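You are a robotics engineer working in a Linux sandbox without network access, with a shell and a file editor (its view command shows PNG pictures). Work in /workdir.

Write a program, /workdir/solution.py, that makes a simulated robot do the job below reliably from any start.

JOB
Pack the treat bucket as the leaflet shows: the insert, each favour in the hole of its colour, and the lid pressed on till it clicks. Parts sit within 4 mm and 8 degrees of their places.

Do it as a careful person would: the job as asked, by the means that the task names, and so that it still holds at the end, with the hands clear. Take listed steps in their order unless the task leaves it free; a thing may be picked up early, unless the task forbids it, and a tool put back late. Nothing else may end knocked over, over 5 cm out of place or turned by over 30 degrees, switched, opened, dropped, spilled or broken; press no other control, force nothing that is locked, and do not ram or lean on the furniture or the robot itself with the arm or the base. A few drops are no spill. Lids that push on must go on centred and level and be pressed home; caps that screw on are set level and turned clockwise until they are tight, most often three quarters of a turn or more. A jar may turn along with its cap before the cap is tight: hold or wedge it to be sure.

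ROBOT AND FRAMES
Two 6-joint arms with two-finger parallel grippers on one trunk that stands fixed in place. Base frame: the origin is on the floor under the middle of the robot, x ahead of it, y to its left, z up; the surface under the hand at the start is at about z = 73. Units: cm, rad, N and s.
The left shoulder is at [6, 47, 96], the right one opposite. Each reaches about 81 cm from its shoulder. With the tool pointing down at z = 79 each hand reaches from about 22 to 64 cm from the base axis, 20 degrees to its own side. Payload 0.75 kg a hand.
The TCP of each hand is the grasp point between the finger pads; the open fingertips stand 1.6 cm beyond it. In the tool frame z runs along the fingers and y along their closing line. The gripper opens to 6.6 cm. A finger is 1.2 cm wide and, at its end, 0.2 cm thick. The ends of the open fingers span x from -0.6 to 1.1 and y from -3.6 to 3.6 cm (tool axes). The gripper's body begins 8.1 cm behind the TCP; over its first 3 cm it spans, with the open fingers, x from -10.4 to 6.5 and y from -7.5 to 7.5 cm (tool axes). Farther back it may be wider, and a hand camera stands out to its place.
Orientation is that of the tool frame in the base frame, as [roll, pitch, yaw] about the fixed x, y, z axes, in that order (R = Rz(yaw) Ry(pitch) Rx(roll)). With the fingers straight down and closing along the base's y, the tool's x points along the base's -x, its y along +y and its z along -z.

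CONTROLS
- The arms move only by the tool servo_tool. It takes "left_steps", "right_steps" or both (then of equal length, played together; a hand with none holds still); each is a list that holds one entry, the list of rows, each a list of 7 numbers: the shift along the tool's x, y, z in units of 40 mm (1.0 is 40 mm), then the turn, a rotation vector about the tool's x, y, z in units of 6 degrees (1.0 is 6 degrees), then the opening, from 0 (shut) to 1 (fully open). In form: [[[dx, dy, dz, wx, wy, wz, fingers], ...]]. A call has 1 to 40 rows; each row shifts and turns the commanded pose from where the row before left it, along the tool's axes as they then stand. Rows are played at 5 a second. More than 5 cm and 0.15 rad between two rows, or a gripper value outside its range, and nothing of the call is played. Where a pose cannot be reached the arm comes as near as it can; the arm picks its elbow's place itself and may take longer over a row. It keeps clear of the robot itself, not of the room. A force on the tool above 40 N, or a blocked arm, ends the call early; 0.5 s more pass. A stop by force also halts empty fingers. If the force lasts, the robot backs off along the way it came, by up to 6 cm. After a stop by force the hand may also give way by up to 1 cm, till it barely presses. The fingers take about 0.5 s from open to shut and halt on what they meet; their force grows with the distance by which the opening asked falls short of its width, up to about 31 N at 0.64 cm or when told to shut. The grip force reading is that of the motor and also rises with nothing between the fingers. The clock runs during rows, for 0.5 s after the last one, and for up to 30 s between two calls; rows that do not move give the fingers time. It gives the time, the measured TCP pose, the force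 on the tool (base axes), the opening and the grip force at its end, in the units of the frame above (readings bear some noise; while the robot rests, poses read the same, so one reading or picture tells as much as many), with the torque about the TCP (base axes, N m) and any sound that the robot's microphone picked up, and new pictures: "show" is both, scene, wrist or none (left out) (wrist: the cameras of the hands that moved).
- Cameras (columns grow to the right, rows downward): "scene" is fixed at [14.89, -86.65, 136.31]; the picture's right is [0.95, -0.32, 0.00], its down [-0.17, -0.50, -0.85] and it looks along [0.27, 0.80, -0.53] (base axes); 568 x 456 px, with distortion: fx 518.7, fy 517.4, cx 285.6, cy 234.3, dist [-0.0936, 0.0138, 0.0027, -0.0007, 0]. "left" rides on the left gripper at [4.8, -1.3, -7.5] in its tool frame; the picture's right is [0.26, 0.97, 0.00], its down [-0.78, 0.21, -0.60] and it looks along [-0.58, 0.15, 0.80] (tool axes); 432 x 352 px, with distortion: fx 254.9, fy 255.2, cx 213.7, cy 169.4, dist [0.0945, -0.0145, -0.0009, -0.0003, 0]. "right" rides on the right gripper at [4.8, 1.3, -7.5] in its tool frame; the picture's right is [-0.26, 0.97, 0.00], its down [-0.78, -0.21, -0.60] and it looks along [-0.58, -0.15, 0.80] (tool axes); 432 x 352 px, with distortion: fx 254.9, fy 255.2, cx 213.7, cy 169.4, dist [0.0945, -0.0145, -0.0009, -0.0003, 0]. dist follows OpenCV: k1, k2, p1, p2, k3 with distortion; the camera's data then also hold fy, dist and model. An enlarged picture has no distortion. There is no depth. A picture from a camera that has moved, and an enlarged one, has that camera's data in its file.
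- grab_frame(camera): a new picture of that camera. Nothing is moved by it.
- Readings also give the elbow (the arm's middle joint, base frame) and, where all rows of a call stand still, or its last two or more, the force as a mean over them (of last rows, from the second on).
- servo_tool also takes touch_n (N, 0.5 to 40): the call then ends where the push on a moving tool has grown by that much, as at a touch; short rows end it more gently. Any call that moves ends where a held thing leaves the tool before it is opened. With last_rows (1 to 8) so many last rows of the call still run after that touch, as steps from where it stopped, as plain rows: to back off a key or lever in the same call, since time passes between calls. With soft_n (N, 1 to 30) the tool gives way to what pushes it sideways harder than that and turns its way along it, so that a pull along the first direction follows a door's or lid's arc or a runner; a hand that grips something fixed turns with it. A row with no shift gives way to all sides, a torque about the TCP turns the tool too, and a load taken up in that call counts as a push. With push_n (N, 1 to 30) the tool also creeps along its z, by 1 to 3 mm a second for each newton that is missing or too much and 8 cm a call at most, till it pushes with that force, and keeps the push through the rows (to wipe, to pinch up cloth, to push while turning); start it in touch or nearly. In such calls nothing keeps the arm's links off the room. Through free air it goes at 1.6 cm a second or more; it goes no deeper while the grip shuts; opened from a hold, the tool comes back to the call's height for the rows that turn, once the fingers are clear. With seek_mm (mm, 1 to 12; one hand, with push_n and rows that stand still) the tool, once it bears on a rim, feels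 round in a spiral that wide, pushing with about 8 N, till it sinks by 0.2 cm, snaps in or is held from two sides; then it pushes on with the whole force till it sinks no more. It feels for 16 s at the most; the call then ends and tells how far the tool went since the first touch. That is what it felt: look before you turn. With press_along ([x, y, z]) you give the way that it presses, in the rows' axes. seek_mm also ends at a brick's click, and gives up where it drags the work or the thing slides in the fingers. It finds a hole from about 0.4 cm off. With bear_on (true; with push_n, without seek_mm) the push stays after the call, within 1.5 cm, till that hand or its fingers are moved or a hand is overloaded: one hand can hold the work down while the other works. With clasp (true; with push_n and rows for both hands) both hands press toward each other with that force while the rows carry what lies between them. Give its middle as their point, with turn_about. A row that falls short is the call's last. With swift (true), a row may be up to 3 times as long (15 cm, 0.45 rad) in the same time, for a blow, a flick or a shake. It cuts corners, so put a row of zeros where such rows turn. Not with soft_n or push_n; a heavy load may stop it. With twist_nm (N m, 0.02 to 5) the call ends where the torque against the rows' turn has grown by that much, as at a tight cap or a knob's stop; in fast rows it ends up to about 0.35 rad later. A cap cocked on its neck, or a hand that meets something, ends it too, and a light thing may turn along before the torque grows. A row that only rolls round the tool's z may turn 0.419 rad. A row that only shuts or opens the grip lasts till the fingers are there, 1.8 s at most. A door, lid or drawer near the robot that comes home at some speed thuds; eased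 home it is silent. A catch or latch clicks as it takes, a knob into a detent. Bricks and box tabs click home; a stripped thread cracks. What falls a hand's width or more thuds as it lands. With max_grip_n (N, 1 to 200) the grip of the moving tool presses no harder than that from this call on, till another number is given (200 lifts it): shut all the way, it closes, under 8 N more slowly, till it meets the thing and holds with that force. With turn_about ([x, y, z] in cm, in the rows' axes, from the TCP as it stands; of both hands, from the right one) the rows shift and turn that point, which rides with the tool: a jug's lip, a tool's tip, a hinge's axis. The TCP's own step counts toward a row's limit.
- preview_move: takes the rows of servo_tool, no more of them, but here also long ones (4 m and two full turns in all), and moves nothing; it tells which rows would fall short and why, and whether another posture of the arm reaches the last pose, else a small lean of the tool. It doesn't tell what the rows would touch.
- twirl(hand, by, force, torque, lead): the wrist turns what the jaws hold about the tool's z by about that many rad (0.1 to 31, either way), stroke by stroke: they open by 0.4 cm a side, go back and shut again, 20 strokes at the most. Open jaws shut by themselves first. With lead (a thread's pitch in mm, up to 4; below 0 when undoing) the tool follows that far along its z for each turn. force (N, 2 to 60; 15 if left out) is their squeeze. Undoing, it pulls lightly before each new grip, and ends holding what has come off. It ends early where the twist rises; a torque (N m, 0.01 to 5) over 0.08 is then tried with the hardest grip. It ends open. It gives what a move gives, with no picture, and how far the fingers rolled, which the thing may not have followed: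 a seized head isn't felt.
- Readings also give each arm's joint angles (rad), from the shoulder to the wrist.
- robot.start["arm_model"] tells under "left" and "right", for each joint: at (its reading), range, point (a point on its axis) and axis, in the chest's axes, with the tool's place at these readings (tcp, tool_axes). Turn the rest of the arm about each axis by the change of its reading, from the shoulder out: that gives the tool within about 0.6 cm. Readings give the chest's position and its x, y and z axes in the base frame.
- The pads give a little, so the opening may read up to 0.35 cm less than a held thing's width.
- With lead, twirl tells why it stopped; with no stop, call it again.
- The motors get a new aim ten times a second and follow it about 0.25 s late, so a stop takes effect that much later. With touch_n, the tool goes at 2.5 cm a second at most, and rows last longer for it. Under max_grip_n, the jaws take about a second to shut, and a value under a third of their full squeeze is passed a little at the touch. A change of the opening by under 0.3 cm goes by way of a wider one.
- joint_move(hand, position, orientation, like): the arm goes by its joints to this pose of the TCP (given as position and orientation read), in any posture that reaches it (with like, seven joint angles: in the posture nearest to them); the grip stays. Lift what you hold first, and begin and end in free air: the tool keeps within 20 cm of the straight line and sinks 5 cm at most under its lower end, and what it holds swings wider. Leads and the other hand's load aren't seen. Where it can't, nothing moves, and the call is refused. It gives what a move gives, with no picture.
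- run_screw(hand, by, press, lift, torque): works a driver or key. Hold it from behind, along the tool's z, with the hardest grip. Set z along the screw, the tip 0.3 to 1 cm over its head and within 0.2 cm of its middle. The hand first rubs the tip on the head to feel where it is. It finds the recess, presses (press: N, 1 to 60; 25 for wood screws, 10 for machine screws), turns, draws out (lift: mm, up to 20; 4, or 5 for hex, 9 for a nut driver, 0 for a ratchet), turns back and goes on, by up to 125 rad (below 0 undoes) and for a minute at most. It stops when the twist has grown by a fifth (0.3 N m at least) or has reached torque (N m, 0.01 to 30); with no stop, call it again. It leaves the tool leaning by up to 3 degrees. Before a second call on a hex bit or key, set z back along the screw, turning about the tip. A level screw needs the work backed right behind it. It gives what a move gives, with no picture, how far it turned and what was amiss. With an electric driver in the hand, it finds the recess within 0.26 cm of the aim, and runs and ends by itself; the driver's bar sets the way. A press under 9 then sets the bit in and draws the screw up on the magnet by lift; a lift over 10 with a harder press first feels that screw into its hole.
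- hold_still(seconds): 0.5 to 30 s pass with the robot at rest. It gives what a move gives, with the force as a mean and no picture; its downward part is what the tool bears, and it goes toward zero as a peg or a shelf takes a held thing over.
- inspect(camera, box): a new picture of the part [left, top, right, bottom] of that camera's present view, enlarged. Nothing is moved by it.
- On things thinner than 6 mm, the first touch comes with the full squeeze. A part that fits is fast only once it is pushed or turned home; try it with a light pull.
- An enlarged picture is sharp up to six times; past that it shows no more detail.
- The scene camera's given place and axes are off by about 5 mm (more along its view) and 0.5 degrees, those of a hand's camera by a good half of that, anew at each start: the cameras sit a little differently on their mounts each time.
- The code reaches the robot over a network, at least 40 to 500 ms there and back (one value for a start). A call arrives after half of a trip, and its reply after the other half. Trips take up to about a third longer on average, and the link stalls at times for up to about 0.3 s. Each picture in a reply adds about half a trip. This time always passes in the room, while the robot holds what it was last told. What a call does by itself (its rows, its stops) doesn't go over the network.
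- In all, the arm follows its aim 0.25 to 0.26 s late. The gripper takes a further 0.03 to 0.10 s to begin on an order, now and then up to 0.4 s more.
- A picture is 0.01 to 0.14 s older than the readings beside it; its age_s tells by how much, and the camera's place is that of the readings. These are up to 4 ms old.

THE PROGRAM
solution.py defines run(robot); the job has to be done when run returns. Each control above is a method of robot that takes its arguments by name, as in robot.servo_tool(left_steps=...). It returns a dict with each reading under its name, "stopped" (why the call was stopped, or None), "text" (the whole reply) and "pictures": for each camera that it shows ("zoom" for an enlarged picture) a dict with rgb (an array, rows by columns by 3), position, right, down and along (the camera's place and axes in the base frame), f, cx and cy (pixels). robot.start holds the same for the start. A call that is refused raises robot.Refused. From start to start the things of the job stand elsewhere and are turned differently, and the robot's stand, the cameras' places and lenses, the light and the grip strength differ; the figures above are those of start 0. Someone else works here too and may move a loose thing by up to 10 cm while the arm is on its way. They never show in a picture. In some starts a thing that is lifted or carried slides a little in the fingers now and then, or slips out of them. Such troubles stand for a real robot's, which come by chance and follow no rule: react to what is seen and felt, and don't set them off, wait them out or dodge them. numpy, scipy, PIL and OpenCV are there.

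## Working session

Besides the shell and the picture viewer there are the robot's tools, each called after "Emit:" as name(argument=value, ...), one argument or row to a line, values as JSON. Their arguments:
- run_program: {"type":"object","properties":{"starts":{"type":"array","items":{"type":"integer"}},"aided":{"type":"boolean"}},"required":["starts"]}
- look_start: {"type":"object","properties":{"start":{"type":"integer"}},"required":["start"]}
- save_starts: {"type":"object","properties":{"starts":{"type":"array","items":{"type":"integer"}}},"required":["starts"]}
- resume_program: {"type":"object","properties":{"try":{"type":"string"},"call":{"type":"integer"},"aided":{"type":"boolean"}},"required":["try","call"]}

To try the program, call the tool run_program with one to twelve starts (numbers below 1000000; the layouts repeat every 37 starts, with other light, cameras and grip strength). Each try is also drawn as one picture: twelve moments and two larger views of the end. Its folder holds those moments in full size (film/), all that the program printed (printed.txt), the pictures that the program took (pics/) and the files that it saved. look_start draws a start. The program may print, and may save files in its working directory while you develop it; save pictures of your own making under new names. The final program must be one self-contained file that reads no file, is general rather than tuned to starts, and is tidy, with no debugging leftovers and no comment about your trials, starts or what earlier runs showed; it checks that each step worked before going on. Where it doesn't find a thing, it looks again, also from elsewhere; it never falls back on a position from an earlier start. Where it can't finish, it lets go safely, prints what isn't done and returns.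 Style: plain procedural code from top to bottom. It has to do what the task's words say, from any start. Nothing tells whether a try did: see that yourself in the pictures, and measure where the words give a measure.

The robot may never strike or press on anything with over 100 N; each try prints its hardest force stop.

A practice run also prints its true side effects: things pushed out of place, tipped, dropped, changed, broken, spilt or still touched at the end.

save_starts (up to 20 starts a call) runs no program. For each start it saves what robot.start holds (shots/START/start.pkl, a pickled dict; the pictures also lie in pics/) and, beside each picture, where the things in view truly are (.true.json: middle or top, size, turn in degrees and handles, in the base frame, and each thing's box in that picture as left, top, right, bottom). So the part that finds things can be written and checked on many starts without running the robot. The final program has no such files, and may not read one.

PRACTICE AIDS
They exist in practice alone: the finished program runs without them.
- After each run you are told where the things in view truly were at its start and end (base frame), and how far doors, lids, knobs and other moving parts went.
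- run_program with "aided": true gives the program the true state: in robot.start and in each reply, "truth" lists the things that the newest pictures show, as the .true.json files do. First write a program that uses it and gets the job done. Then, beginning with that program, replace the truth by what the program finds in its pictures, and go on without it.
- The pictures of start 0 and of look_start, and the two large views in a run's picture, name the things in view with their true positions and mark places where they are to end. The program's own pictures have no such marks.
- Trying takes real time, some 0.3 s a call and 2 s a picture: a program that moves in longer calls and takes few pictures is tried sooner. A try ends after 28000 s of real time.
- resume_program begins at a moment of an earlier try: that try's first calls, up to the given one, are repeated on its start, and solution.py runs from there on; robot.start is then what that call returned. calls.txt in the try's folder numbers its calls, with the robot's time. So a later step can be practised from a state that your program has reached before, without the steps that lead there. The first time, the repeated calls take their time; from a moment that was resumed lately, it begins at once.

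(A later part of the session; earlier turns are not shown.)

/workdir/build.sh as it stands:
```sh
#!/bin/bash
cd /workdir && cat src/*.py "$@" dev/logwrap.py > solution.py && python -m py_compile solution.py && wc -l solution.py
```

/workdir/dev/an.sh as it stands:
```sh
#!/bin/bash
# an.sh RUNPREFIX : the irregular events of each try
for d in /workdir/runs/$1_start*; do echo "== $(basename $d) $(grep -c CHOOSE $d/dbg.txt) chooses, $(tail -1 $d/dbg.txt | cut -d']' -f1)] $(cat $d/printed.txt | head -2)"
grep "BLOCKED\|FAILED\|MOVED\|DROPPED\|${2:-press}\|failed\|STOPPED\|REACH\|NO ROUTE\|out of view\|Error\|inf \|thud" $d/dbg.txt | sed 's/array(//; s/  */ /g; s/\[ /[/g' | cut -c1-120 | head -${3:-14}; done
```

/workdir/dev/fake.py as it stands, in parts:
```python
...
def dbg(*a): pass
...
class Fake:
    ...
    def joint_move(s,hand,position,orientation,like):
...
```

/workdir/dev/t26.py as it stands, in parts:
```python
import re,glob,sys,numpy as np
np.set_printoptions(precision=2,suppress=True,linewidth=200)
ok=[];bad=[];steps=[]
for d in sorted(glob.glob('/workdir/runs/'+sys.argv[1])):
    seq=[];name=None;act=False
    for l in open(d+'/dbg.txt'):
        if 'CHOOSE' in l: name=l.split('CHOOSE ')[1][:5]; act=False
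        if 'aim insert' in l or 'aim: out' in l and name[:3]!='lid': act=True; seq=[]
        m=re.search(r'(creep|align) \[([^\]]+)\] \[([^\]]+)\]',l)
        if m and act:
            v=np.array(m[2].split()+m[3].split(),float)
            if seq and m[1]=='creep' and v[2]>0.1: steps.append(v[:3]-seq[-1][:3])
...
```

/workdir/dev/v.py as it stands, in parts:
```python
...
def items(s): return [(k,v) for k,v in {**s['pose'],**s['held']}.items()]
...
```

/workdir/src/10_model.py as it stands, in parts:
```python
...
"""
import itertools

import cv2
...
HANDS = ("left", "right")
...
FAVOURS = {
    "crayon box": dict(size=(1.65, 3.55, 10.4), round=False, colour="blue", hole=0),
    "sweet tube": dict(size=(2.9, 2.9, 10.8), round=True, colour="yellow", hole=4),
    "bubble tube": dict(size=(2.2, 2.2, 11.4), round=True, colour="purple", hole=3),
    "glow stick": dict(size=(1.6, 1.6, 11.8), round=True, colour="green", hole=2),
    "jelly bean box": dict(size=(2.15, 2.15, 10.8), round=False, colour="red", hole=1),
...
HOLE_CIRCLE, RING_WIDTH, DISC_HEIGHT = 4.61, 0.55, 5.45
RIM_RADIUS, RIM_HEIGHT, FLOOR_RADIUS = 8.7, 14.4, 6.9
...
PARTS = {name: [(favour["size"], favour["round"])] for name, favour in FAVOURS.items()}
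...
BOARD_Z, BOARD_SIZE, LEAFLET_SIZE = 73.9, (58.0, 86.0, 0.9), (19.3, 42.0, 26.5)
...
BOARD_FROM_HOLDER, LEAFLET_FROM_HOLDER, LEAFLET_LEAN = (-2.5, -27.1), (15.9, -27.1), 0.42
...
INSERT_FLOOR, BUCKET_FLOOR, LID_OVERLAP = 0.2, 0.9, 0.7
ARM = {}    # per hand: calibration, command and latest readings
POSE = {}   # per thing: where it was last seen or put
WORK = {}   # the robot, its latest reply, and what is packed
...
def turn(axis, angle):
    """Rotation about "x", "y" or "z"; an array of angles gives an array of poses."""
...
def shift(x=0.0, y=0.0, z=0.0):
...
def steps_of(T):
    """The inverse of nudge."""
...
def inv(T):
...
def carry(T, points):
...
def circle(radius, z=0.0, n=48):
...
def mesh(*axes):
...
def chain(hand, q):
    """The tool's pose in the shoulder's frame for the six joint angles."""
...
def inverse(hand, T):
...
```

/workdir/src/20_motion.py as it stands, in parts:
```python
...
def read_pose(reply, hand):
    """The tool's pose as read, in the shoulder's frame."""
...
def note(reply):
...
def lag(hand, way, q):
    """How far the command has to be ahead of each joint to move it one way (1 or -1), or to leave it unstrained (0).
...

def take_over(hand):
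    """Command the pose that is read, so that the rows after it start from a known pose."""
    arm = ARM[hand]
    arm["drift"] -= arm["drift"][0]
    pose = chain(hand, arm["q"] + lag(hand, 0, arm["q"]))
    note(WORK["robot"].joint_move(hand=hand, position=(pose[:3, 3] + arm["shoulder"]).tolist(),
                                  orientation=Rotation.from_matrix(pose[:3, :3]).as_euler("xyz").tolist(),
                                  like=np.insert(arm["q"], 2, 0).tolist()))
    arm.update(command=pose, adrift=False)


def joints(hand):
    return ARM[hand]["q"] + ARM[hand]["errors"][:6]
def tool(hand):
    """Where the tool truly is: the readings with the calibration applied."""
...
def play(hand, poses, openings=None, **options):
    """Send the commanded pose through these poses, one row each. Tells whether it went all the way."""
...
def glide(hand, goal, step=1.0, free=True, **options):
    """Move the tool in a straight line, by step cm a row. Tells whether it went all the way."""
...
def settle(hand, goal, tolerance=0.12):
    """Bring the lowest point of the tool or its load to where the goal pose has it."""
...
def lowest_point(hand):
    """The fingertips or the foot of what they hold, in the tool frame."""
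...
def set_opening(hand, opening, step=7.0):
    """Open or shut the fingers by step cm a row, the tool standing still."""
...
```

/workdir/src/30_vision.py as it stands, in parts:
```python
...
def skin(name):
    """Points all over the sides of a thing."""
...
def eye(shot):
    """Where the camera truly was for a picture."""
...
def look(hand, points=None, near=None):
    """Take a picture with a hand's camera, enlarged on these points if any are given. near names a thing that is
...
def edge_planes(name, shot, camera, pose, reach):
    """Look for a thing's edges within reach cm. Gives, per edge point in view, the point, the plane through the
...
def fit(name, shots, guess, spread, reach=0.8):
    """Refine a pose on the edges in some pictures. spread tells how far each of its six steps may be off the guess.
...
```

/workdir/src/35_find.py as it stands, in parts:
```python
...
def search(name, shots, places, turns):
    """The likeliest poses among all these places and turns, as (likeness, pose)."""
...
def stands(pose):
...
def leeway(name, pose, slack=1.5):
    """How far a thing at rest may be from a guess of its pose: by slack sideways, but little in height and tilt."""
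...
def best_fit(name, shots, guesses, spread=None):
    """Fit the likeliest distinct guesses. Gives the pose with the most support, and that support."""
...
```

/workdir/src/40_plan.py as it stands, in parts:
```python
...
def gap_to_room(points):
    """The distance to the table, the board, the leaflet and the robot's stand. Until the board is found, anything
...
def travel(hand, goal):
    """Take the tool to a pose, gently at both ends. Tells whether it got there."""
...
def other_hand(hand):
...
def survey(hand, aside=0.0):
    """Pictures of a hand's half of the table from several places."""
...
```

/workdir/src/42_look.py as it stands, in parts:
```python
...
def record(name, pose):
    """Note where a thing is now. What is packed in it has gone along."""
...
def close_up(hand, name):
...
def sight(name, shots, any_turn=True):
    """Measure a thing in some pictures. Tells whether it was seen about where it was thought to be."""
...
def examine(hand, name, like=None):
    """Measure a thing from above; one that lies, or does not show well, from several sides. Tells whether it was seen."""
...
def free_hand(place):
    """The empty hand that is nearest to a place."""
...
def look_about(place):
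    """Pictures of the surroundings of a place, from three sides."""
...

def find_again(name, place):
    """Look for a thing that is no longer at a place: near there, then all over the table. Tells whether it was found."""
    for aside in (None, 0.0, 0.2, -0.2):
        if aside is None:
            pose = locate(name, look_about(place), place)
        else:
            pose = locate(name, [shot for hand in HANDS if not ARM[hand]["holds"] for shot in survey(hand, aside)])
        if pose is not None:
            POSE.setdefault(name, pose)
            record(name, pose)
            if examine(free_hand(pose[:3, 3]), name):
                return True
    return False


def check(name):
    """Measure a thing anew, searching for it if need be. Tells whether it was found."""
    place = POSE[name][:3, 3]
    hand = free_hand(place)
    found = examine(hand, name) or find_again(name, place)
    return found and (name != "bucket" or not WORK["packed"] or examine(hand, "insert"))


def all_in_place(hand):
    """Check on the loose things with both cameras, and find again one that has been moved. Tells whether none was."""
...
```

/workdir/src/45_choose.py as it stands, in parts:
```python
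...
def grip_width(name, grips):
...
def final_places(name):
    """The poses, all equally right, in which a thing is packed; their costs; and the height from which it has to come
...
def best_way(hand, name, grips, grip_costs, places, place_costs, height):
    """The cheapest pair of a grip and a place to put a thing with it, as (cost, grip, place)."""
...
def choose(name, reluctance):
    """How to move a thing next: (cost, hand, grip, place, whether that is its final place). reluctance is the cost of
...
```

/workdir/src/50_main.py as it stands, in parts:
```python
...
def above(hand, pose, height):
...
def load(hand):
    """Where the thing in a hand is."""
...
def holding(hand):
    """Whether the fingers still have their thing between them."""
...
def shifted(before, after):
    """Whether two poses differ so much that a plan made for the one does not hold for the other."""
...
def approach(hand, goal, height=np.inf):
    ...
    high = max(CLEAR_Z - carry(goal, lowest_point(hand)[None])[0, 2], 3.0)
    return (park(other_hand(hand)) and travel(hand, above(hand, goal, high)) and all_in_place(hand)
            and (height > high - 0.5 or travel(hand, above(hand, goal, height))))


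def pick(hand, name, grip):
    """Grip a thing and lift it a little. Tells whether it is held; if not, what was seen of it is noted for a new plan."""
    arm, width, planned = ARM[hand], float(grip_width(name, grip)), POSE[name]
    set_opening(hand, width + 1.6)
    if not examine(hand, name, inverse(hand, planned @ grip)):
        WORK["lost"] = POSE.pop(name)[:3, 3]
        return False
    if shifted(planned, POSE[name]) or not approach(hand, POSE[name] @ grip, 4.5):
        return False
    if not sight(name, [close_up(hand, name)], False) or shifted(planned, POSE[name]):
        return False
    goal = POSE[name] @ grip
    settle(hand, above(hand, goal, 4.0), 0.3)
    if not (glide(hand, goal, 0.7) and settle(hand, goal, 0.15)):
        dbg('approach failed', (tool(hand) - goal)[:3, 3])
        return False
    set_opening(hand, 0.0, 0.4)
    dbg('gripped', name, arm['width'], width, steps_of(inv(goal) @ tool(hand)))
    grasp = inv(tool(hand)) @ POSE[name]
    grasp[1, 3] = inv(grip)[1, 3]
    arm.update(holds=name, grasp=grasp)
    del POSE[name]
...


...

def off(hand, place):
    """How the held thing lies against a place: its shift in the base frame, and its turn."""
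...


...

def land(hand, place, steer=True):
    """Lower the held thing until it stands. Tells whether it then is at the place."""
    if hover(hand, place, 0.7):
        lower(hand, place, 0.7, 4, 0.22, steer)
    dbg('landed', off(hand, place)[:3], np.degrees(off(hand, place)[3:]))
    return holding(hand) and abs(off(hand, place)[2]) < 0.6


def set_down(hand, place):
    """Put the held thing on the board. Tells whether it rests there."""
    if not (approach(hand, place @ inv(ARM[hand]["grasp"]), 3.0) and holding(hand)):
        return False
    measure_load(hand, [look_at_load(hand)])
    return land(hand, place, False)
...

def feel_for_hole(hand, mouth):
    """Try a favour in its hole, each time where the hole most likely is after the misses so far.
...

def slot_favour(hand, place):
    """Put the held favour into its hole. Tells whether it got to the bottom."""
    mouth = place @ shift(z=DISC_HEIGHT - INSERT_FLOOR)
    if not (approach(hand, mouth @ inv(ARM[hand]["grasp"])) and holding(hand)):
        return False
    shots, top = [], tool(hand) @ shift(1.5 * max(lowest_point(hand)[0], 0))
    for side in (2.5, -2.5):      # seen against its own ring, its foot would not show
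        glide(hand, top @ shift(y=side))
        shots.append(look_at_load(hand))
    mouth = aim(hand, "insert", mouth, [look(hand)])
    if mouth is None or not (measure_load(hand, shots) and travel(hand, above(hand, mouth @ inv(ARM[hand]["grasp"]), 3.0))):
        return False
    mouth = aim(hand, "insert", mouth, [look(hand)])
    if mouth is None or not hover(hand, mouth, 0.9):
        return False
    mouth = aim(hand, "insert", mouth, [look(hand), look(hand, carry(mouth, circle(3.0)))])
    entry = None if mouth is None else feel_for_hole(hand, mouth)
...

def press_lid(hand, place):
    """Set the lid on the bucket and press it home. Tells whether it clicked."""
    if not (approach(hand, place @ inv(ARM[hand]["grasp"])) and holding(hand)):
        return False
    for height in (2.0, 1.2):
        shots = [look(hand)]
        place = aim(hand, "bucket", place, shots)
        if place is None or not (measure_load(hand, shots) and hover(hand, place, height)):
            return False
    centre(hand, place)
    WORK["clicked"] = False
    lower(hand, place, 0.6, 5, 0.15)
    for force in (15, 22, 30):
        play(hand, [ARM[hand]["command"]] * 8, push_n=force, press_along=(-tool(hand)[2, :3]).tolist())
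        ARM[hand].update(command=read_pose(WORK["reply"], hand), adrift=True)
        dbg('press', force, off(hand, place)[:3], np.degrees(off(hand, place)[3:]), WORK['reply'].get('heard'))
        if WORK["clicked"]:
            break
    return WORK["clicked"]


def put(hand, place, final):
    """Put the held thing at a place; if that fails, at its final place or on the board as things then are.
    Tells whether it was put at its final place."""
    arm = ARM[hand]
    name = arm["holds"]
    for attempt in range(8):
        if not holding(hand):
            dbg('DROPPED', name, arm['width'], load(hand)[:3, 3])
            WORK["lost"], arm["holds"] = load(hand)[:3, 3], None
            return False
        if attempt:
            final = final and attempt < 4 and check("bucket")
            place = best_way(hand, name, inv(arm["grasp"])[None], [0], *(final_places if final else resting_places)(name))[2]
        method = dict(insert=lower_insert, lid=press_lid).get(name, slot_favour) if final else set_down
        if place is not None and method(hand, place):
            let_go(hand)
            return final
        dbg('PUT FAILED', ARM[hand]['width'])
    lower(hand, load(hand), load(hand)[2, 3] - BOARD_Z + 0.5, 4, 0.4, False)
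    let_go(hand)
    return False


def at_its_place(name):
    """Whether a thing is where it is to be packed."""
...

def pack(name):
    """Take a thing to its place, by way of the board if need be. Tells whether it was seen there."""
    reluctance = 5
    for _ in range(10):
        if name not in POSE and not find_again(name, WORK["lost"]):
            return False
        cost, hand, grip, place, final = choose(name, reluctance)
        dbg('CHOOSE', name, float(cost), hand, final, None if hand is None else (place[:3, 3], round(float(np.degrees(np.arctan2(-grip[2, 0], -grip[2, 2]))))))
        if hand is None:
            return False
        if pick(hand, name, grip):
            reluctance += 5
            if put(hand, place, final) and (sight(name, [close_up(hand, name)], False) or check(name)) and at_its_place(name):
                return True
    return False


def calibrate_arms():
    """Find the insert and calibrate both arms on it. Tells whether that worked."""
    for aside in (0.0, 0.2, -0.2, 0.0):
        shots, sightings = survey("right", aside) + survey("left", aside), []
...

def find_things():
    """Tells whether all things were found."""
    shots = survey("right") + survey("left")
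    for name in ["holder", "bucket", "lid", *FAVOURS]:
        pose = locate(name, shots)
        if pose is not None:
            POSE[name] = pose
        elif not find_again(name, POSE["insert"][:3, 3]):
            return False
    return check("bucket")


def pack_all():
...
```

```bash
cd /workdir && cp -r src old/src_015 && python - <<'E'
import re
def sub(path, old, new):
    s=open(path).read(); assert s.count(old)==1,(path,old[:60],s.count(old)); open(path,'w').write(s.replace(old,new))
def func(path,name,new):
    s=open(path).read(); m=re.search(r'^def %s\(.*?(?=^\n\n\S|\Z)'%name,s,re.S|re.M); assert m,name
    open(path,'w').write(s[:m.start()]+new.strip('\n')+'\n'+s[m.end():])
open('dev/ed.py','w').write('''import re
def sub(path, old, new):
    path='/workdir/src/'+path; s=open(path).read(); assert s.count(old)==1,(path,old[:60],s.count(old)); open(path,'w').write(s.replace(old,new))
def func(path,name,new):
    path='/workdir/src/'+path; s=open(path).read(); m=re.search(r'^def %s\\(.*?(?=^\\n\\n\\S|\\Z)'%name,s,re.S|re.M); assert m,name
    open(path,'w').write(s[:m.start()]+new.strip('\\n')+'\\n'+s[m.end():] if new else s[:m.start()]+s[m.end()+2:])
''')
E
cd dev && python - <<'E'
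from ed import *
# ---- refusals are not fatal
func('20_motion.py','take_over','''
def take_over(hand):
    """Command the pose that is read, so that the rows after it start from a known pose."""
    arm, robot = ARM[hand], WORK["robot"]
    arm["drift"] -= arm["drift"][0]
    pose = chain(hand, arm["q"] + lag(hand, 0, arm["q"]))
    with contextlib.suppress(robot.Refused):
        note(robot.joint_move(hand=hand, position=(pose[:3, 3] + arm["shoulder"]).tolist(),
                              orientation=Rotation.from_matrix(pose[:3, :3]).as_euler("xyz").tolist(),
                              like=np.insert(arm["q"], 2, 0).tolist()))
        arm.update(command=pose, adrift=False)
''')
sub('10_model.py','import itertools\n','import contextlib\nimport itertools\n')

# ---- searching
func('35_find.py','locate','''
def table_places(margin=0.0):
    """A grid of places all over the board and up to margin beyond its ends; until it is found, all over the table."""
    x, y = mesh(np.arange(14, 76, 0.6), np.arange(-64, 60, 0.6))
    places = np.c_[x, y, np.full(len(x), BOARD_Z)]
    if "holder" not in POSE:
        return places
    on_board = abs(carry(inv(POSE["holder"] @ shift(*BOARD_FROM_HOLDER)), places)[:, :2])
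    return places[np.all(on_board < np.divide(BOARD_SIZE[:2], 2) + [0, margin], 1) & (gap_to_room(places + [0, 0, 4]) > 0)]


def apart(places, place):
    """The distance of places from another one, seen from above."""
    return np.linalg.norm((places - place)[..., :2], axis=-1)


def locate(name, shots, places=None, least=0.4):
    """Search pictures for a thing, standing or else lying, at some places. Gives its pose, or None if it has less
    support than least."""
    size = PARTS[name][0][0]
    if name == "insert":
        pose, support = best_fit(name, shots, sum(map(ring_pairs, shots), []), [1.5, 1.5, 3, 0.1, 0.1, 0.2])
    elif name == "holder":
        pose, support = best_fit(name, shots, search(name, shots, places[::2], turn("z", np.arange(-0.48, 0.5, 0.06))))
    else:
        pose, support = best_fit(name, shots, search(name, shots, places, [np.eye(4)]))
    if name in FAVOURS and support < 0.7:
        lying = turn("z", np.arange(16) * np.pi / 16) @ turn("y", np.pi / 2) @ shift(z=-size[2] / 2)
        other = best_fit(name, shots, search(name, shots, places + [0, 0, size[0] / 2 - 0.4], lying))
        pose, support = max((pose, support), other, key=lambda result: result[1])
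    dbg('locate', name, None if pose is None else pose[:3, 3], None if pose is None else pose[:3, 2], float(support))
    return pose if support > least else None
''')
func('42_look.py','find_again','''
def find_again(name, place):
    """Look for a thing that is no longer at a place: near there, then all over the table. Tells whether it was found."""
    places = table_places(15.0)
    for aside in (None, 0.0, 0.2, -0.2):
        if aside is None:
            shots, within = look_about(place), 22.0
        else:
            shots, within = [shot for hand in HANDS if not ARM[hand]["holds"] for shot in survey(hand, aside)], np.inf
        for _ in range(2):
            pose = locate(name, shots, places[apart(places, place) < within])
            if pose is None:
                break
            POSE.setdefault(name, pose)
            record(name, pose)
            if examine(free_hand(pose[:3, 3]), name):
                return True
            places = places[apart(places, carry(pose, skin(name)).mean(0)) > 2]
    return False
''')
func('42_look.py','check','''
def check(name):
    """Measure a thing anew, searching for it if need be. Tells whether it was found."""
    place = POSE[name][:3, 3]
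    found = examine(free_hand(place), name) or find_again(name, place)
    if found and name == "bucket" and WORK["packed"]:
        examine(free_hand(place), "insert")
    return found
''')
func('42_look.py','all_in_place','''
def edges_in_view(name, shot):
    """How many of a thing's edge points a picture ought to show."""
    return len(edge_planes(name, shot, eye(shot), POSE[name], 0.3)[2])


def all_in_place(hand):
    """Check on the loose things with both cameras, and note where one has been moved to. Tells whether none was."""
    shots = [look(other_hand(hand), carry(POSE["bucket"], circle(RIM_RADIUS + 11, RIM_HEIGHT, 12))), look(hand)]
    for name, known in list(POSE.items()):
        if name == "holder" or name in WORK["packed"] or max(edges_in_view(name, shot) for shot in shots) <= 40:
            continue
        if max(fit(name, [shot], known, leeway(name, known), 1.0)[1] for shot in shots) < 0.35:
            places = table_places()
            pose = locate(name, shots, places[apart(places, known[:3, 3]) < 16], 0.55)
            dbg('watch', name, [s['id'] for s in shots], None if pose is None else (pose - known)[:3, 3])
            if pose is not None and stands(pose) == stands(known) and apart(pose[:3, 3], known[:3, 3]) > 1.5:
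                dbg('MOVED', name, (pose - known)[:3, 3], [s['id'] for s in shots])
                record(name, pose)
                check(name)
                return False
    return True
''')

# ---- handling
func('50_main.py','pick','''
def pick(hand, name, grip):
    """Grip a thing and lift it a little. Tells whether it was gripped; if not, it is not where the plan had it."""
    arm, planned = ARM[hand], POSE[name]
    if not (approach(hand, planned @ grip, 4.5) and sight(name, [close_up(hand, name)], False)) or shifted(planned, POSE[name]):
        return False
    goal = POSE[name] @ grip
    settle(hand, above(hand, goal, 4.0), 0.3)
    if not (glide(hand, goal, 0.7) and settle(hand, goal, 0.15)):
        dbg('approach failed', (tool(hand) - goal)[:3, 3])
        return False
    set_opening(hand, 0.0, 0.4)
    dbg('gripped', name, arm['width'], steps_of(inv(goal) @ tool(hand)))
    grasp = inv(tool(hand)) @ POSE.pop(name)
    grasp[1, 3] = inv(grip)[1, 3]
    arm.update(holds=name, grasp=grasp)
    WORK["clicked"] = False
    if holding(hand):
        glide(hand, above(hand, tool(hand), 2.5), 0.5, False)
    return True
''')
sub('50_main.py','''def off(hand, place):''','''def follow_slide(hand, shots):
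    """Allow for the held thing having slid down in the fingers, and leave the rest of how it sits as it was measured."""
    before = load(hand)
    measure_load(hand, shots)
    slide = (before - load(hand))[2, 3]
    ARM[hand]["grasp"] = inv(tool(hand)) @ shift(z=-slide * (slide > 0.3)) @ before


def off(hand, place):''')
func('50_main.py','land','''
def land(hand, place, steer=True):
    """Lower the held thing until it stands, which it does sooner if it has slid down in the fingers. Tells whether it
    got about down to the place."""
    if hover(hand, place, 1.5):
        lower(hand, place, 0.7, 4, 0.25, steer)
    height = off(hand, place)[2]
    dbg('landed', off(hand, place)[:3], np.degrees(off(hand, place)[3:]))
    if not (holding(hand) and -0.6 < height < 2.0):
        return False
    ARM[hand]["grasp"] = inv(tool(hand)) @ shift(z=-height) @ load(hand)
    return True
''')
func('50_main.py','aim','''
def aim(target, place, shots):
    """Measure the target of a held thing. Gives the place on the target as it now is, or None if the pictures ought
    to show the target and do not."""
    known = POSE[target]
    if sum(edges_in_view(target, shot) for shot in shots) < 40:
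        dbg('aim: out of view', [s['id'] for s in shots])
        return place
    pose, support, doubt = fit(target, shots, known, leeway(target, known, 1.0), 0.8)
    dbg('aim', target, [s['id'] for s in shots], (pose - known)[:3, 3], np.degrees(steps_of(inv(known) @ pose)[3:]), float(support), doubt[:3])
    if support < 0.5:
        return None
    record(target, pose)
    return pose @ inv(known) @ place
''')
func('50_main.py','feel_for_hole','''
def enter_hole(hand, mouth):
    """Lower the held favour into the mouth of its hole, aiming anew on the way. After a miss it is tried a little
    aside. Gives the place where it went in, or None."""
    for aside in ((0, 0), (0, 0), (0.13, 0), (-0.13, 0), (0, 0.13), (0, -0.13)):
        shots = [look(hand)]
        follow_slide(hand, shots)
        mouth = aim("insert", mouth, shots)
        if mouth is None or not hover(hand, mouth, 0.9):
            break
        mouth = aim("insert", mouth, [look(hand), look(hand, carry(mouth, circle(3.0)))])
        if mouth is None:
            break
        spot = mouth @ shift(*aside)
        centre(hand, spot)
        if lower(hand, spot, 0.7, 6, 0.15):
            return spot
        dbg('BLOCKED', aside, off(hand, mouth)[:3], look(hand, carry(mouth, circle(3.0)))['id'])
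        if not hover(hand, mouth, 2.2):
            break
    return None
''')
func('50_main.py','slot_favour','''
def slot_favour(hand, place):
    """Put the held favour into its hole. Tells whether it got to the bottom."""
    mouth, planned = place @ shift(z=DISC_HEIGHT - INSERT_FLOOR), ARM[hand]["grasp"]
    if not (approach(hand, mouth @ inv(planned)) and holding(hand)):
        return False
    shots, top = [], tool(hand) @ shift(1.5 * max(lowest_point(hand)[0], 0))
    for side in (2.5, -2.5):      # seen against its own ring, its foot would not show
        glide(hand, top @ shift(y=side))
        shots.append(look_at_load(hand))
    mouth = aim("insert", mouth, [look(hand)])
    if mouth is None or not measure_load(hand, shots) or shifted(planned, ARM[hand]["grasp"]):
        return False
    entry = enter_hole(hand, mouth) if travel(hand, above(hand, mouth @ inv(ARM[hand]["grasp"]), 3.0)) else None
    return entry is not None and land(hand, entry @ shift(z=INSERT_FLOOR - DISC_HEIGHT))
''')
func('50_main.py','press_lid','''
def press_lid(hand, place):
    """Set the lid on the bucket and press it home. Tells whether it clicked."""
    arm = ARM[hand]
    goal = place @ inv(arm["grasp"])
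    back = shift(*5.5 * goal[:2, 0])      # from there the fingers leave the rim in sight
    if not (approach(hand, above(hand, back @ goal, 9.0)) and holding(hand)):
        return False
    shots = [look(hand)]
    place = aim("bucket", place, shots)
    if place is None or not (measure_load(hand, shots) and glide(hand, above(hand, place @ inv(arm["grasp"]), 3.0))):
        return False
    follow_slide(hand, [look(hand)])
    if not hover(hand, place, 1.2):
        return False
    centre(hand, place)
    lower(hand, place, 0.6, 5, 0.15)
    for options in (dict(push_n=20), dict(push_n=26, seek_mm=6)):
        if holding(hand) and not WORK["clicked"]:
            play(hand, [arm["command"]] * 8, press_along=(-tool(hand)[2, :3]).tolist(), **options)
            arm.update(command=read_pose(WORK["reply"], hand), adrift=True)
            dbg('press', options, off(hand, place)[:3], np.degrees(off(hand, place)[3:]), WORK['reply'].get('heard'))
    return WORK["clicked"]
''')
func('50_main.py','put','''
def put(hand, place, final):
    """Put the held thing at a place; if that fails, at its final place or on the board as things then are.
    Tells whether it may now be at its final place."""
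    arm = ARM[hand]
    name = arm["holds"]
    for attempt in range(9):
        if not holding(hand):
            dbg('DROPPED', name, arm['width'], load(hand)[:3, 3])
            POSE[name], arm["holds"] = load(hand) if place is None else place, None
            return final
        if attempt:
            final = final and attempt < 6 and (attempt % 2 or check("bucket"))
            place = best_way(hand, name, inv(arm["grasp"])[None], [0], *(final_places if final else resting_places)(name))[2]
        method = dict(insert=lower_insert, lid=press_lid).get(name, slot_favour) if final else set_down
        if place is not None and method(hand, place):
            let_go(hand)
            return final
        dbg('PUT FAILED', ARM[hand]['width'])
    lower(hand, load(hand), load(hand)[2, 3] - BOARD_Z + 0.5, 4, 0.4, False)
    let_go(hand)
    return False
''')
func('50_main.py','at_its_place','''
def is_packed(hand, name):
    """Whether a thing that a hand has just put down is seen where it belongs; the lid has to have clicked."""
    if name == "lid":
        return WORK["clicked"]
    if not (sight(name, [close_up(hand, name)], False) or check(name)):
        return False
    places, middle = final_places(name)[0], shift(z=PARTS[name][-1][0][2] / 2)
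    misses = steps_of(inv(places @ middle) @ POSE[name] @ middle)
    miss = misses[np.argmin(np.linalg.norm(misses[:, 3:], axis=1))]
    dbg('at its place', name, miss[:3], np.degrees(miss[3:]))
    return np.linalg.norm(miss[:3]) < 0.8 and np.linalg.norm(miss[3:5]) < 0.12
''')
func('50_main.py','pack','''
def pack(name):
    """Take a thing to its place, by way of the board if need be. Tells whether it got there."""
    reluctance = 5
    for _ in range(10):
        cost, hand, grip, place, final = choose(name, reluctance)
        dbg('CHOOSE', name, float(cost), hand, final, None if hand is None else (place[:3, 3], round(float(np.degrees(np.arctan2(-grip[2, 0], -grip[2, 2]))))))
        if hand is None:
            return False
        planned = POSE[name]
        set_opening(hand, float(grip_width(name, grip)) + 1.6)
        if not examine(hand, name, inverse(hand, planned @ grip)):
            if not find_again(name, planned[:3, 3]):
                return False
        elif not shifted(planned, POSE[name]) and pick(hand, name, grip):
            reluctance += 5
            if put(hand, place, final) and is_packed(hand, name):
                return True
    return False
''')
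func('50_main.py','find_things','''
def find_things():
    """Tells whether all things were found."""
    shots = survey("right") + survey("left")
    for name in ["holder", "bucket", "lid", *FAVOURS]:
        pose = locate(name, shots, table_places())
        if pose is not None:
            POSE[name] = pose
        elif not find_again(name, POSE["insert"][:3, 3]):
            return False
    return all(check(name) for name in [*FAVOURS, "lid", "bucket"])
''')
E
cd .. && ./build.sh && cat dev/fake.py | head -60
```

```text
1544 solution.py
# kinematic stand-in for the robot, for planner tests
from lib import *
import lib
def dbg(*a): pass
lib.dbg=dbg
class Fake:
    class Refused(Exception): pass
    def __init__(s,n):
        s.start=pickle.load(open(f'/workdir/shots/{n}/start.pkl','rb')); s.T={h:frame(Rotation.from_euler('xyz',s.start[h+'_orientation']).as_matrix(),s.start[h+'_position']) for h in HANDS}; s.w={h:6.6 for h in HANDS}; s.rows=0; s.calls=0
        s.truth={t['name']:t for t in json.load(open(glob.glob(f'/workdir/shots/{n}/pics/*scene*.true.json')[0]))['things']}
    def reply(s):
        r=dict(stopped=None,text='')
        for h in HANDS: r.update({h+'_position':s.T[h][:3,3].tolist(),h+'_orientation':Rotation.from_matrix(s.T[h][:3,:3]).as_euler('xyz'),h+'_grip_width':s.w[h]})
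        return r
    def servo_tool(s,**k):
        s.calls+=1
        for h in HANDS:
            for row in k.get(h+'_steps',[[]])[0]:
                s.T[h]=s.T[h]@nudge(np.r_[np.array(row[:3])*4,np.radians(np.array(row[3:6])*6)]); s.w[h]=row[6]*6.6; s.rows+=1
        return s.reply()
    def joint_move(s,hand,position,orientation,like):
        s.T[hand]=frame(Rotation.from_euler('xyz',orientation).as_matrix(),position); return s.reply()
    def inspect(s,camera,box):
        C=s.T[camera]@ARM[camera]['mount']
        return dict(pictures=dict(zoom=dict(rgb=np.zeros((349,432,3),np.uint8),f=255,cx=214,cy=169,position=C[:3,3],right=C[:3,0],down=C[:3,1],along=C[:3,2])))
```

```bash
cd /workdir/dev && python - <<'E'
from ed import *
sub('50_main.py','back @ goal, 9.0','back @ goal, 6.0')
func('50_main.py','land','''
def land(hand, place, guided=True):
    """Lower the held thing until it stands. Tells whether it got down to the place. One that is guided, by its hole or
    the bucket's wall, is out of sight and may stand sooner for having slid down in the fingers."""
    if hover(hand, place, 1.5 if guided else 0.7):
        lower(hand, place, 0.7, 4, 0.25, guided)
    height = off(hand, place)[2]
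    dbg('landed', off(hand, place)[:3], np.degrees(off(hand, place)[3:]))
    if not (holding(hand) and -0.6 < height < (2.0 if guided else 0.6)):
        return False
    ARM[hand]["grasp"] = inv(tool(hand)) @ shift(z=-height) @ load(hand)
    return True
''')
E
cat > mkres.py <<'E'
# mkres.py RUN CALL 'packed,names' 'code' : dev/res.py, which restores the state at that call and runs the code
from rl import *
import base64,zlib
L=load(sys.argv[1]); call=int(sys.argv[2]); S=L['shots']
s=[x for x in S if x['call']<=call][-1]; st={}
for h in HANDS:
    a=dict(ARM[h]); a['lens']={k:(v.shape if k=='rgb' else v) for k,v in a['lens'].items() if k in('rgb','f','cx','cy')}
    m=[x for x in S if x['call']<=call and x['hand']==h][-1]
    a.update(holds=m['holds'],grasp=m['grasp'],opening=[k[h+'_steps'][0][-1][6]*6.6 for n,k,r in L['calls'][:call] if h+'_steps' in k][-1]); st[h]=a
pose={k:v for k,v in s['pose'].items() if k not in [st[h]['holds'] for h in HANDS]}
blob=base64.b64encode(zlib.compress(pickle.dumps((st,pose)))).decode()
open('/workdir/dev/res.py','w').write('''
import base64, zlib, pickle
def run(robot):
    st, pose = pickle.loads(zlib.decompress(base64.b64decode(%r)))
    ARM.update(st); POSE.update(pose)
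    WORK.update(robot=robot, packed=%r, clicked=False, dice=np.random.default_rng(0))
    for h in HANDS:
        ARM[h]['lens']['rgb'] = np.zeros(ARM[h]['lens']['rgb'], np.uint8)
        ARM[h].update(command=read_pose(robot.start, h), adrift=True)
    note(robot.start)
%s
'''%(blob,[n for n in sys.argv[3].split(',') if n],'\n'.join('    '+l for l in sys.argv[4].split('\n'))))
print({h:st[h]['holds'] for h in HANDS},list(pose))
E
cd .. && export OMP_NUM_THREADS=1 && python dev/mkres.py 015_start23 688 'insert,crayon box,sweet tube,bubble tube,glow stick,jelly bean box' 'hand = next(h for h in HANDS if ARM[h]["holds"]); arm = ARM[hand]; place = load(hand)
arm["command"] = chain(hand, arm["q"] + lag(hand, 0, arm["q"]))
for options in (dict(push_n=20), dict(push_n=26, seek_mm=6)):
    play(hand, [arm["command"]] * 8 if 0 else [read_pose(WORK["reply"], hand)] * 0 + [arm["command"]] * 8, press_along=(-tool(hand)[2, :3]).tolist(), **options)
    arm.update(command=read_pose(WORK["reply"], hand), adrift=True)
    print(options, off(hand, place)[:3].round(2), np.degrees(off(hand, place)[3:]).round(1), WORK["reply"].get("heard"), WORK["reply"]["stopped"], [l for l in WORK["reply"]["text"].split("\n") if "seek" in l or "felt" in l or "touch" in l])
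let_go(hand)' && ./build.sh dev/res.py
```

```text
{'left': None, 'right': 'lid'} ['holder', 'bucket', 'insert', 'crayon box', 'sweet tube', 'bubble tube', 'glow stick', 'jelly bean box']
1561 solution.py
```

Emit:
resume_program(
  try="015_start23",
  call=688,
  aided=true,
)

```text
start 23: the program ran to its end; ended at 1007 s after 5 calls; force stops 0; side effects: none; picture: runs/016_start23/film.png
truly, at the start (base frame, cm): treat bucket middle [48.6, -10.0, 81.1], turned -69.0 degrees; card insert middle [39.9, 12.4, 79.9], turned -99.0 degrees; bubble tube middle [56.4, 6.3, 79.8], turned -90.0 degrees; sweet tube middle [50.9, 33.5, 79.3], turned -56.0 degrees; crayon box middle [42.0, 28.8, 79.1], turned -62.0 degrees; jelly bean box middle [56.4, 12.1, 79.5], turned -90.0 degrees; glow stick middle [56.5, 23.7, 80.0], turned -90.0 degrees; bucket lid middle [41.3, -38.7, 75.8], turned -170.0 degrees; favour holder middle [56.5, 18.2, 74.5], turned -90.0 degrees; bucket kit board middle [53.8, -9.0, 73.4], turned -90.0 degrees
truly, at the end (base frame, cm): treat bucket middle [48.5, -10.1, 81.1], turned -71.0 degrees; card insert middle [48.6, -10.2, 80.8], turned 103.0 degrees; bubble tube middle [51.6, -6.6, 80.7], turned 51.0 degrees; sweet tube middle [46.2, -6.2, 80.4], turned 94.0 degrees; crayon box middle [44.1, -11.1, 80.2], turned -77.0 degrees; jelly bean box middle [48.1, -14.8, 80.4], turned -95.0 degrees; glow stick middle [52.7, -12.0, 80.9], turned 71.0 degrees; bucket lid middle [48.5, -10.1, 89.4], turned -141.0 degrees; bucket kit board middle [53.8, -8.9, 73.4], turned -90.0 degrees; leaflet middle [72.2, -9.1, 87.2], turned -90.0 degrees; favour holder middle [56.5, 18.2, 74.5], turned -90.0 degrees; winding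 peg middle [51.5, 62.8, 76.1], turned -90.0 degrees; winding peg middle [51.5, 67.2, 76.1], turned -90.0 degrees; winding peg middle [56.0, 62.8, 76.1], turned -90.0 degrees
{'push_n': 20} [ 0.21  0.14 -0.07] [ 0.2 -1.1  0.2] None None []
{'push_n': 26, 'seek_mm': 6} [ 0.18  0.14 -0.34] [ 1.2 -3.   0.3] snap stopped in row 8 (right hand): it sank and bears again, or is held from two sides; the commanded pose is now the measured one ['the right tool went since the first touch: [-0.05, -0.12, -0.32]']
```

```bash
cd /workdir && ./build.sh && grep -n "def land\|def enter_hole\|def press_lid\|def is_packed\|def follow_slide\|def table_places" solution.py && grep -c "WORK\[\"lost\"\]" solution.py; python -m pyflakes solution.py 2>/dev/null | head
```

```text
1544 solution.py
640:def table_places(margin=0.0):
1241:def follow_slide(hand, shots):
1301:def land(hand, place, guided=True):
1343:def enter_hole(hand, mouth):
1381:def press_lid(hand, place):
1428:def is_packed(hand, name):
0
```

Emit:
run_program(
  starts=[22,24,25],
  aided=true,
)

```text
start 22: the program ran to its end; ended at 1157 s after 721 calls; force stops 0; side effects: none; picture: runs/017_start22/film.png
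truly, at the start (base frame, cm): treat bucket middle [41.0, -12.2, 81.1], turned -89.0 degrees; card insert middle [34.6, 7.4, 79.9], turned 160.0 degrees; bubble tube middle [51.3, 3.2, 79.8], turned -89.0 degrees; sweet tube middle [46.0, 24.0, 79.3], turned 91.0 degrees; crayon box middle [45.9, 29.3, 79.1], turned 76.0 degrees; jelly bean box middle [51.2, 9.0, 79.5], turned -89.0 degrees; glow stick middle [51.1, 20.6, 80.0], turned -89.0 degrees; bucket lid middle [38.0, -43.4, 75.8], turned 89.0 degrees; bucket kit board middle [49.0, -12.2, 73.4], turned -89.0 degrees; leaflet middle [67.3, -12.0, 87.2], turned -89.0 degrees; favour holder middle [51.2, 15.0, 74.5], turned -89.0 degrees
truly, at the end (base frame, cm): treat bucket middle [41.1, -12.1, 81.1], turned -89.0 degrees; card insert middle [41.2, -12.1, 80.8], turned 136.0 degrees; bubble tube middle [41.7, -7.6, 80.7], turned 113.0 degrees; sweet tube middle [37.1, -10.0, 80.4], turned -25.0 degrees; crayon box middle [38.0, -15.5, 80.2], turned 136.0 degrees; jelly bean box middle [43.4, -16.2, 80.4], turned -152.0 degrees; glow stick middle [45.8, -11.2, 80.9], turned 21.0 degrees; bucket lid middle [41.1, -12.1, 89.4], turned 74.0 degrees; winding peg middle [46.5, 57.8, 76.1], turned -90.0 degrees; ball of twine middle [36.1, -66.7, 76.6], turned -52.0 degrees; winding peg middle [46.5, 62.2, 76.1], turned -90.0 degrees; winding peg middle [51.0, 57.8, 76.1], turned -90.0 degrees; cauldron shade middle [47.5, -62.5, 74.6], turned -90.0 degrees; winding peg middle [51.0, 62.2, 76.1], turned -90.0 degrees; spool spindle middle [55.5, 57.8, 79.0], turned -90.0 degrees; crank handle middle [55.5, 62.2, 77.3], turned -90.0 degrees

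start 24: the program ran to its end; ended at 941 s after 640 calls; force stops 0; side effects: none; picture: runs/017_start24/film.png
truly, at the start (base frame, cm): treat bucket middle [41.8, -12.6, 81.1], turned -90.0 degrees; card insert middle [35.0, 15.0, 79.9], turned 76.0 degrees; bubble tube middle [52.3, 2.6, 79.8], turned -90.0 degrees; sweet tube middle [47.5, 22.2, 79.3], turned -56.0 degrees; crayon box middle [58.2, 23.3, 79.1], turned -170.0 degrees; jelly bean box middle [52.4, 8.4, 79.5], turned -90.0 degrees; glow stick middle [52.4, 20.0, 80.0], turned -90.0 degrees; bucket lid middle [44.3, -36.7, 75.8], turned -63.0 degrees; bucket kit board middle [49.8, -12.7, 73.4], turned -90.0 degrees; winding peg middle [46.5, 62.2, 76.1], turned -90.0 degrees; winding peg middle [46.5, 57.8, 76.1], turned -90.0 degrees; winding peg middle [51.0, 62.2, 76.1], turned -90.0 degrees; leaflet middle [68.1, -12.8, 87.2], turned -90.0 degrees; crank handle middle [55.5, 62.2, 77.3], turned -90.0 degrees; winding peg middle [51.0, 57.8, 76.1], turned -90.0 degrees; favour holder middle [52.4, 14.5, 74.5], turned -90.0 degrees
truly, at the end (base frame, cm): treat bucket middle [42.1, -11.8, 81.1], turned -90.0 degrees; card insert middle [42.0, -11.9, 80.8], turned 46.0 degrees; bubble tube middle [46.5, -12.4, 80.7], turned 21.0 degrees; sweet tube middle [44.0, -7.7, 80.4], turned 98.0 degrees; crayon box middle [38.5, -8.7, 80.2], turned 46.0 degrees; jelly bean box middle [38.0, -14.1, 80.4], turned -152.0 degrees; glow stick middle [42.8, -16.4, 80.9], turned -93.0 degrees; bucket lid middle [42.1, -11.8, 89.4], turned -34.0 degrees; ball of twine middle [30.1, -65.7, 76.6], turned -68.0 degrees; winding peg middle [46.5, 57.8, 76.1], turned -90.0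 degrees; winding peg middle [46.5, 62.2, 76.1], turned -90.0 degrees; winding peg middle [51.0, 57.8, 76.1], turned -90.0 degrees; cauldron shade middle [47.5, -62.5, 74.6], turned -90.0 degrees; winding peg middle [51.0, 62.2, 76.1], turned -90.0 degrees; spool spindle middle [55.5, 57.8, 79.0], turned -90.0 degrees; crank handle middle [55.5, 62.2, 77.3], turned -90.0 degrees

start 25: the program ran to its end; ended at 918 s after 613 calls; force stops 0; side effects: none; picture: runs/017_start25/film.png
truly, at the start (base frame, cm): treat bucket middle [46.0, -24.1, 81.1], turned -126.0 degrees; card insert middle [39.5, 2.0, 79.9], turned -65.0 degrees; bubble tube middle [54.5, -4.2, 79.8], turned -90.0 degrees; sweet tube middle [37.2, 15.0, 79.3], turned -165.0 degrees; crayon box middle [42.5, 19.9, 79.1], turned -55.0 degrees; jelly bean box middle [54.5, 1.6, 79.5], turned -90.0 degrees; glow stick middle [54.5, 13.2, 80.0], turned -90.0 degrees; bucket lid middle [41.1, -49.1, 75.8], turned 80.0 degrees; bucket kit board middle [52.0, -19.5, 73.4], turned -90.0 degrees; favour holder middle [54.5, 7.7, 74.5], turned -90.0 degrees; leaflet middle [70.4, -19.5, 87.2], turned -90.0 degrees
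truly, at the end (base frame, cm): treat bucket middle [46.3, -23.9, 81.1], turned -127.0 degrees; card insert middle [46.2, -23.8, 80.8], turned -89.0 degrees; bubble tube middle [42.6, -26.5, 80.7], turned -98.0 degrees; sweet tube middle [47.8, -28.1, 80.4], turned -132.0 degrees; crayon box middle [50.9, -23.8, 80.2], turned 91.0 degrees; jelly bean box middle [47.6, -19.3, 80.4], turned 162.0 degrees; glow stick middle [42.5, -21.0, 80.9], turned 145.0 degrees; bucket lid middle [46.3, -23.9, 89.4], turned 110.0 degrees; winding peg middle [51.5, 52.8, 76.1], turned -90.0 degrees; winding peg middle [51.5, 57.2, 76.1], turned -90.0 degrees; winding peg middle [56.0, 52.8, 76.1], turned -90.0 degrees; ball of twine middle [37.3, -72.4, 76.6], turned -92.0 degrees; winding peg middle [56.0, 57.2, 76.1], turned -90.0 degrees; spool spindle middle [60.5, 52.8, 79.0], turned -90.0 degrees
```

```bash
cd /workdir && dev/an.sh 017 "press\|watch" 20; grep -h "aim bucket" runs/017_*/dbg.txt | sed 's/  */ /g' | cut -c1-130; cd dev && OMP_NUM_THREADS=1 python t29.py '017_*'
```

```text
== 017_start22 12 chooses, [716 1145s] 
[85 225s] watch lid [35, 36] None
[97 244s] watch lid [38, 39] None
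[163 352s] watch lid [50, 51] None
[173 370s] watch lid [53, 54] None
[217 430s] watch bubble tube [63, 64] None
[245 483s] watch lid [70, 71] None
[329 613s] watch lid [90, 91] None
[510 899s] watch lid [130, 131] None
[519 915s] watch lid [133, 134] None
[545 943s] BLOCKED (0, 0) [-0.08 -0.07 -0.12] 141
[563 962s] BLOCKED (0, 0) [-0.05 0.01 -0.12] 145
[587 987s] BLOCKED (0.13, 0) [0.11 -0.04 0.06] 149
[604 1005s] BLOCKED (-0.13, 0) [-0.1 0.1 -0.11] 153
[624 1027s] BLOCKED (0, 0.13) [0.22 -0.01 -0.11] 157
[643 1047s] BLOCKED (0, -0.13) [-0.01 0.03 -0.14] 161
[644 1050s] PUT FAILED 2.10
[647 1052s] watch lid [162, 163] None
[716 1145s] press {'push_n': 20} [0.22 0.16 -0.27] [1.29 -0.94 -0.08] snap
== 017_start24 13 chooses, [635 931s] 
[95 219s] watch bubble tube [37, 38] None
[115 252s] watch lid [41, 42] None
[126 267s] watch lid [44, 45] None
[159 310s] watch bubble tube [49, 50] None
[159 310s] watch jelly bean box [49, 50] None
[195 363s] watch lid [56, 57] None
[232 402s] BLOCKED (0, 0) [0.07 -0.17 -0.04] 67
[270 449s] watch bubble tube [73, 74] None
[298 495s] watch lid [80, 81] None
[308 515s] watch lid [83, 84] None
[352 566s] watch jelly bean box [93, 94] None
[363 581s] watch jelly bean box [96, 97] None
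[386 618s] watch lid [100, 101] None
[443 688s] watch jelly bean box [113, 114] None
[470 732s] watch lid [120, 121] None
[480 747s] watch lid [123, 124] None
[556 841s] watch lid [140, 141] None
[635 931s] press {'push_n': 20} [0.18 0.06 -0.31] [-0.08 -1.23 0.02] snap
== 017_start25 14 chooses, [608 908s] 
[608 908s] press {'push_n': 20} [0.24 0.06 0.02] [0.21 -1.17 0.11] snap
[702 1124s] aim bucket [177] [-0.04 -0.08 0.11] [-0.42 -0.06 -0. ] 1.00 [0.08 0.09 0.04]
[621 912s] aim bucket [158] [-0.45 -0.28 0.18] [-1.48 1.35 -0. ] 0.91 [0.1 0.1 0.05]
[596 890s] aim bucket [158] [0.05 0.05 0.02] [-0.44 0.06 -0. ] 1.00 [0.08 0.1 0.04]
22 715 20 before [0.  0.1] z89.50 tilt 0.0 b[ 41.  -12.2] | after [0. 0.] z89.40 tilt 0.0 b[ 41.1 -12.1] snap
24 634 20 before [0. 0.] z89.50 tilt 0.0 b[ 42.  -11.9] | after [0. 0.] z89.40 tilt 0.0 b[ 42.1 -11.9] snap
25 607 20 before [0. 0.] z89.60 tilt 1.0 b[ 46.2 -23.9] | after [0. 0.] z89.40 tilt 0.0 b[ 46.3 -23.9] snap
```

```bash
cd /workdir && grep -v "calib\|locate\|creep\|align" runs/017_start22/dbg.txt | awk -F'[][ ]' '$2>=519 && $2<=690' | sed 's/  */ /g; s/\[ /[/g' | cut -c1-140 | head -50; OMP_NUM_THREADS=1 python dev/w.py 017_start22 135 136 141 149 157 165 2>&1 | tail -3; cat dev/w.py | head -20
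```

```text
[519 915s] watch lid [133, 134] None
[524 920s] aim insert [137] [0.04 -0.04 0.02] [0.16 0.1 -0.03] 0.83 [0.07 0.09 0.11]
[524 920s] load jelly bean box [135, 136] [0.04 0.04 -0.07] [0.59 0.06 0.37] 0.96
[526 924s] load jelly bean box [138] [0.02 0.01 -0.01] [0.03 0.04 0.42] 0.99
[526 924s] aim insert [138] [0.03 -0.01 0.04] [0.12 0.23 -0.15] 0.97 [0.06 0.08 0.06]
[530 926s] aim insert [139, 140] [0.02 0.02 0.03] [0.17 0.15 0.04] 0.96 [0.05 0.08 0.06]
[545 943s] BLOCKED (0, 0) [-0.08 -0.07 -0.12] 141
[549 948s] load jelly bean box [142] [-0.19 -0.1 0.01] [-1.56 0.01 -0.55] 0.93
[549 948s] aim insert [142] [0.01 -0.02 -0.07] [0.06 0.04 0.06] 0.97 [0.06 0.08 0.07]
[553 951s] aim insert [143, 144] [0.06 -0.01 0.06] [0.16 -0. -0.06] 0.94 [0.05 0.08 0.06]
[563 962s] BLOCKED (0, 0) [-0.05 0.01 -0.12] 145
[565 964s] load jelly bean box [146] [-0.17 -0.21 0.02] [-1.85 -0.71 -1.14] 0.91
[565 964s] aim insert [146] [-0.04 -0.01 -0.12] [-0.01 0.19 -0.08] 0.95 [0.06 0.08 0.07]
[571 969s] aim insert [147, 148] [-0.08 0. -0.06] [-0.11 -0.08 0.01] 0.97 [0.05 0.08 0.06]
[587 987s] BLOCKED (0.13, 0) [0.11 -0.04 0.06] 149
[589 989s] load jelly bean box [150] [-0.25 -0.2 0.03] [-2.43 -0.46 -1.29] 0.92
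[589 989s] aim insert [150] [0.01 -0.04 -0.02] [0.01 -0.1 -0.05] 0.93 [0.06 0.08 0.07]
[593 993s] aim insert [151, 152] [0.04 0.09 0.13] [0.08 0.05 0.1 ] 0.94 [0.06 0.08 0.06]
[604 1005s] BLOCKED (-0.13, 0) [-0.1 0.1 -0.11] 153
[606 1008s] load jelly bean box [154] [-0.25 0.22 0.01] [-1.63 1.57 -1.32] 0.79
[606 1008s] aim insert [154] [-0.01 -0.08 -0.05] [-0.02 -0.06 0.04] 0.97 [0.06 0.08 0.07]
[610 1012s] aim insert [155, 156] [-0.02 0.06 0.06] [-0.18 -0.28 0.17] 0.94 [0.05 0.08 0.06]
[624 1027s] BLOCKED (0, 0.13) [0.22 -0.01 -0.11] 157
[626 1029s] load jelly bean box [158] [-0.18 -0.26 0.07] [-2.03 -0.96 -0.92] 0.91
[626 1029s] aim insert [158] [0.02 -0.06 -0.02] [0.04 0.12 -0.12] 0.95 [0.06 0.08 0.07]
[630 1033s] aim insert [159, 160] [0. 0.04 0.04] [0.15 -0.02 0.03] 0.96 [0.05 0.08 0.06]
[643 1047s] BLOCKED (0, -0.13) [-0.01 0.03 -0.14] 161
[644 1050s] PUT FAILED 2.10
[647 1052s] watch lid [162, 163] None
[652 1057s] aim insert [166] [0.07 -0.04 0.02] [0.21 0.13 0.06] 0.82 [0.07 0.08 0.11]
[652 1057s] load jelly bean box [164, 165] [-0.18 -0.25 0.06] [-1.95 -0.98 -0.24] 0.90
[654 1060s] load jelly bean box [167] [0.03 0.02 -0.02] [0. 0.03 -0.58] 0.95
[654 1060s] aim insert [167] [0.01 0.04 -0.08] [-0.03 0.17 -0.22] 0.95 [0.06 0.08 0.07]
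[659 1065s] aim insert [168, 169] [-0.05 0.02 0.01] [-0.08 -0.06 0.08] 0.95 [0.05 0.08 0.06]
[683 1093s] landed [-0.01 -0.02 -0.04] [-0.15 0.47 0.1 ]
[687 1098s] sight right jelly bean box [170] [-0.02 0.04 -0.06] [-0.53 0.73 -0.12] [0.89]
[687 1098s] at its place jelly bean box [0.09 0.04 -0.01] [-0.76 1.09 -0.06]
[687 1098s] CHOOSE lid 3.29 right True (array([41.08, -11.77, 87.6 ]), 0)
[690 1104s] sight right lid [171] [-0.02 0.05 0.01] [-0.41 0.15 -0. ] [0.82]
# python dev/w.py RUN id ... : shot with grasp and poses as believed at the next shot (held thing re-posed with this shot's tool pose)
from rl import *
ims=[]
for a in sys.argv[1:]:
    if 'start' in a: L=load(a); S=L['shots']; continue
    i=int(a.strip('r')); s=S[i]; h=s['hand']
    nx=next(x for x in S[i+1:] if x['call']>s['call']+1)
    it=[] if a.endswith('r') else [('insert',nx['pose']['insert']),(s['holds'],forward(h,s['q']+ARM[h]['errors'][:6])@nx['grasp'])]
    ims.append(draw(s,it,cam=s['eye'],text='%d:%s %s'%(L['n'],a,s['hand'])))
mont(ims,'/workdir/out/a.png',min(len(ims),3 if len(ims) in (3,5,6,9) else 4 if len(ims)>4 else 2))
```

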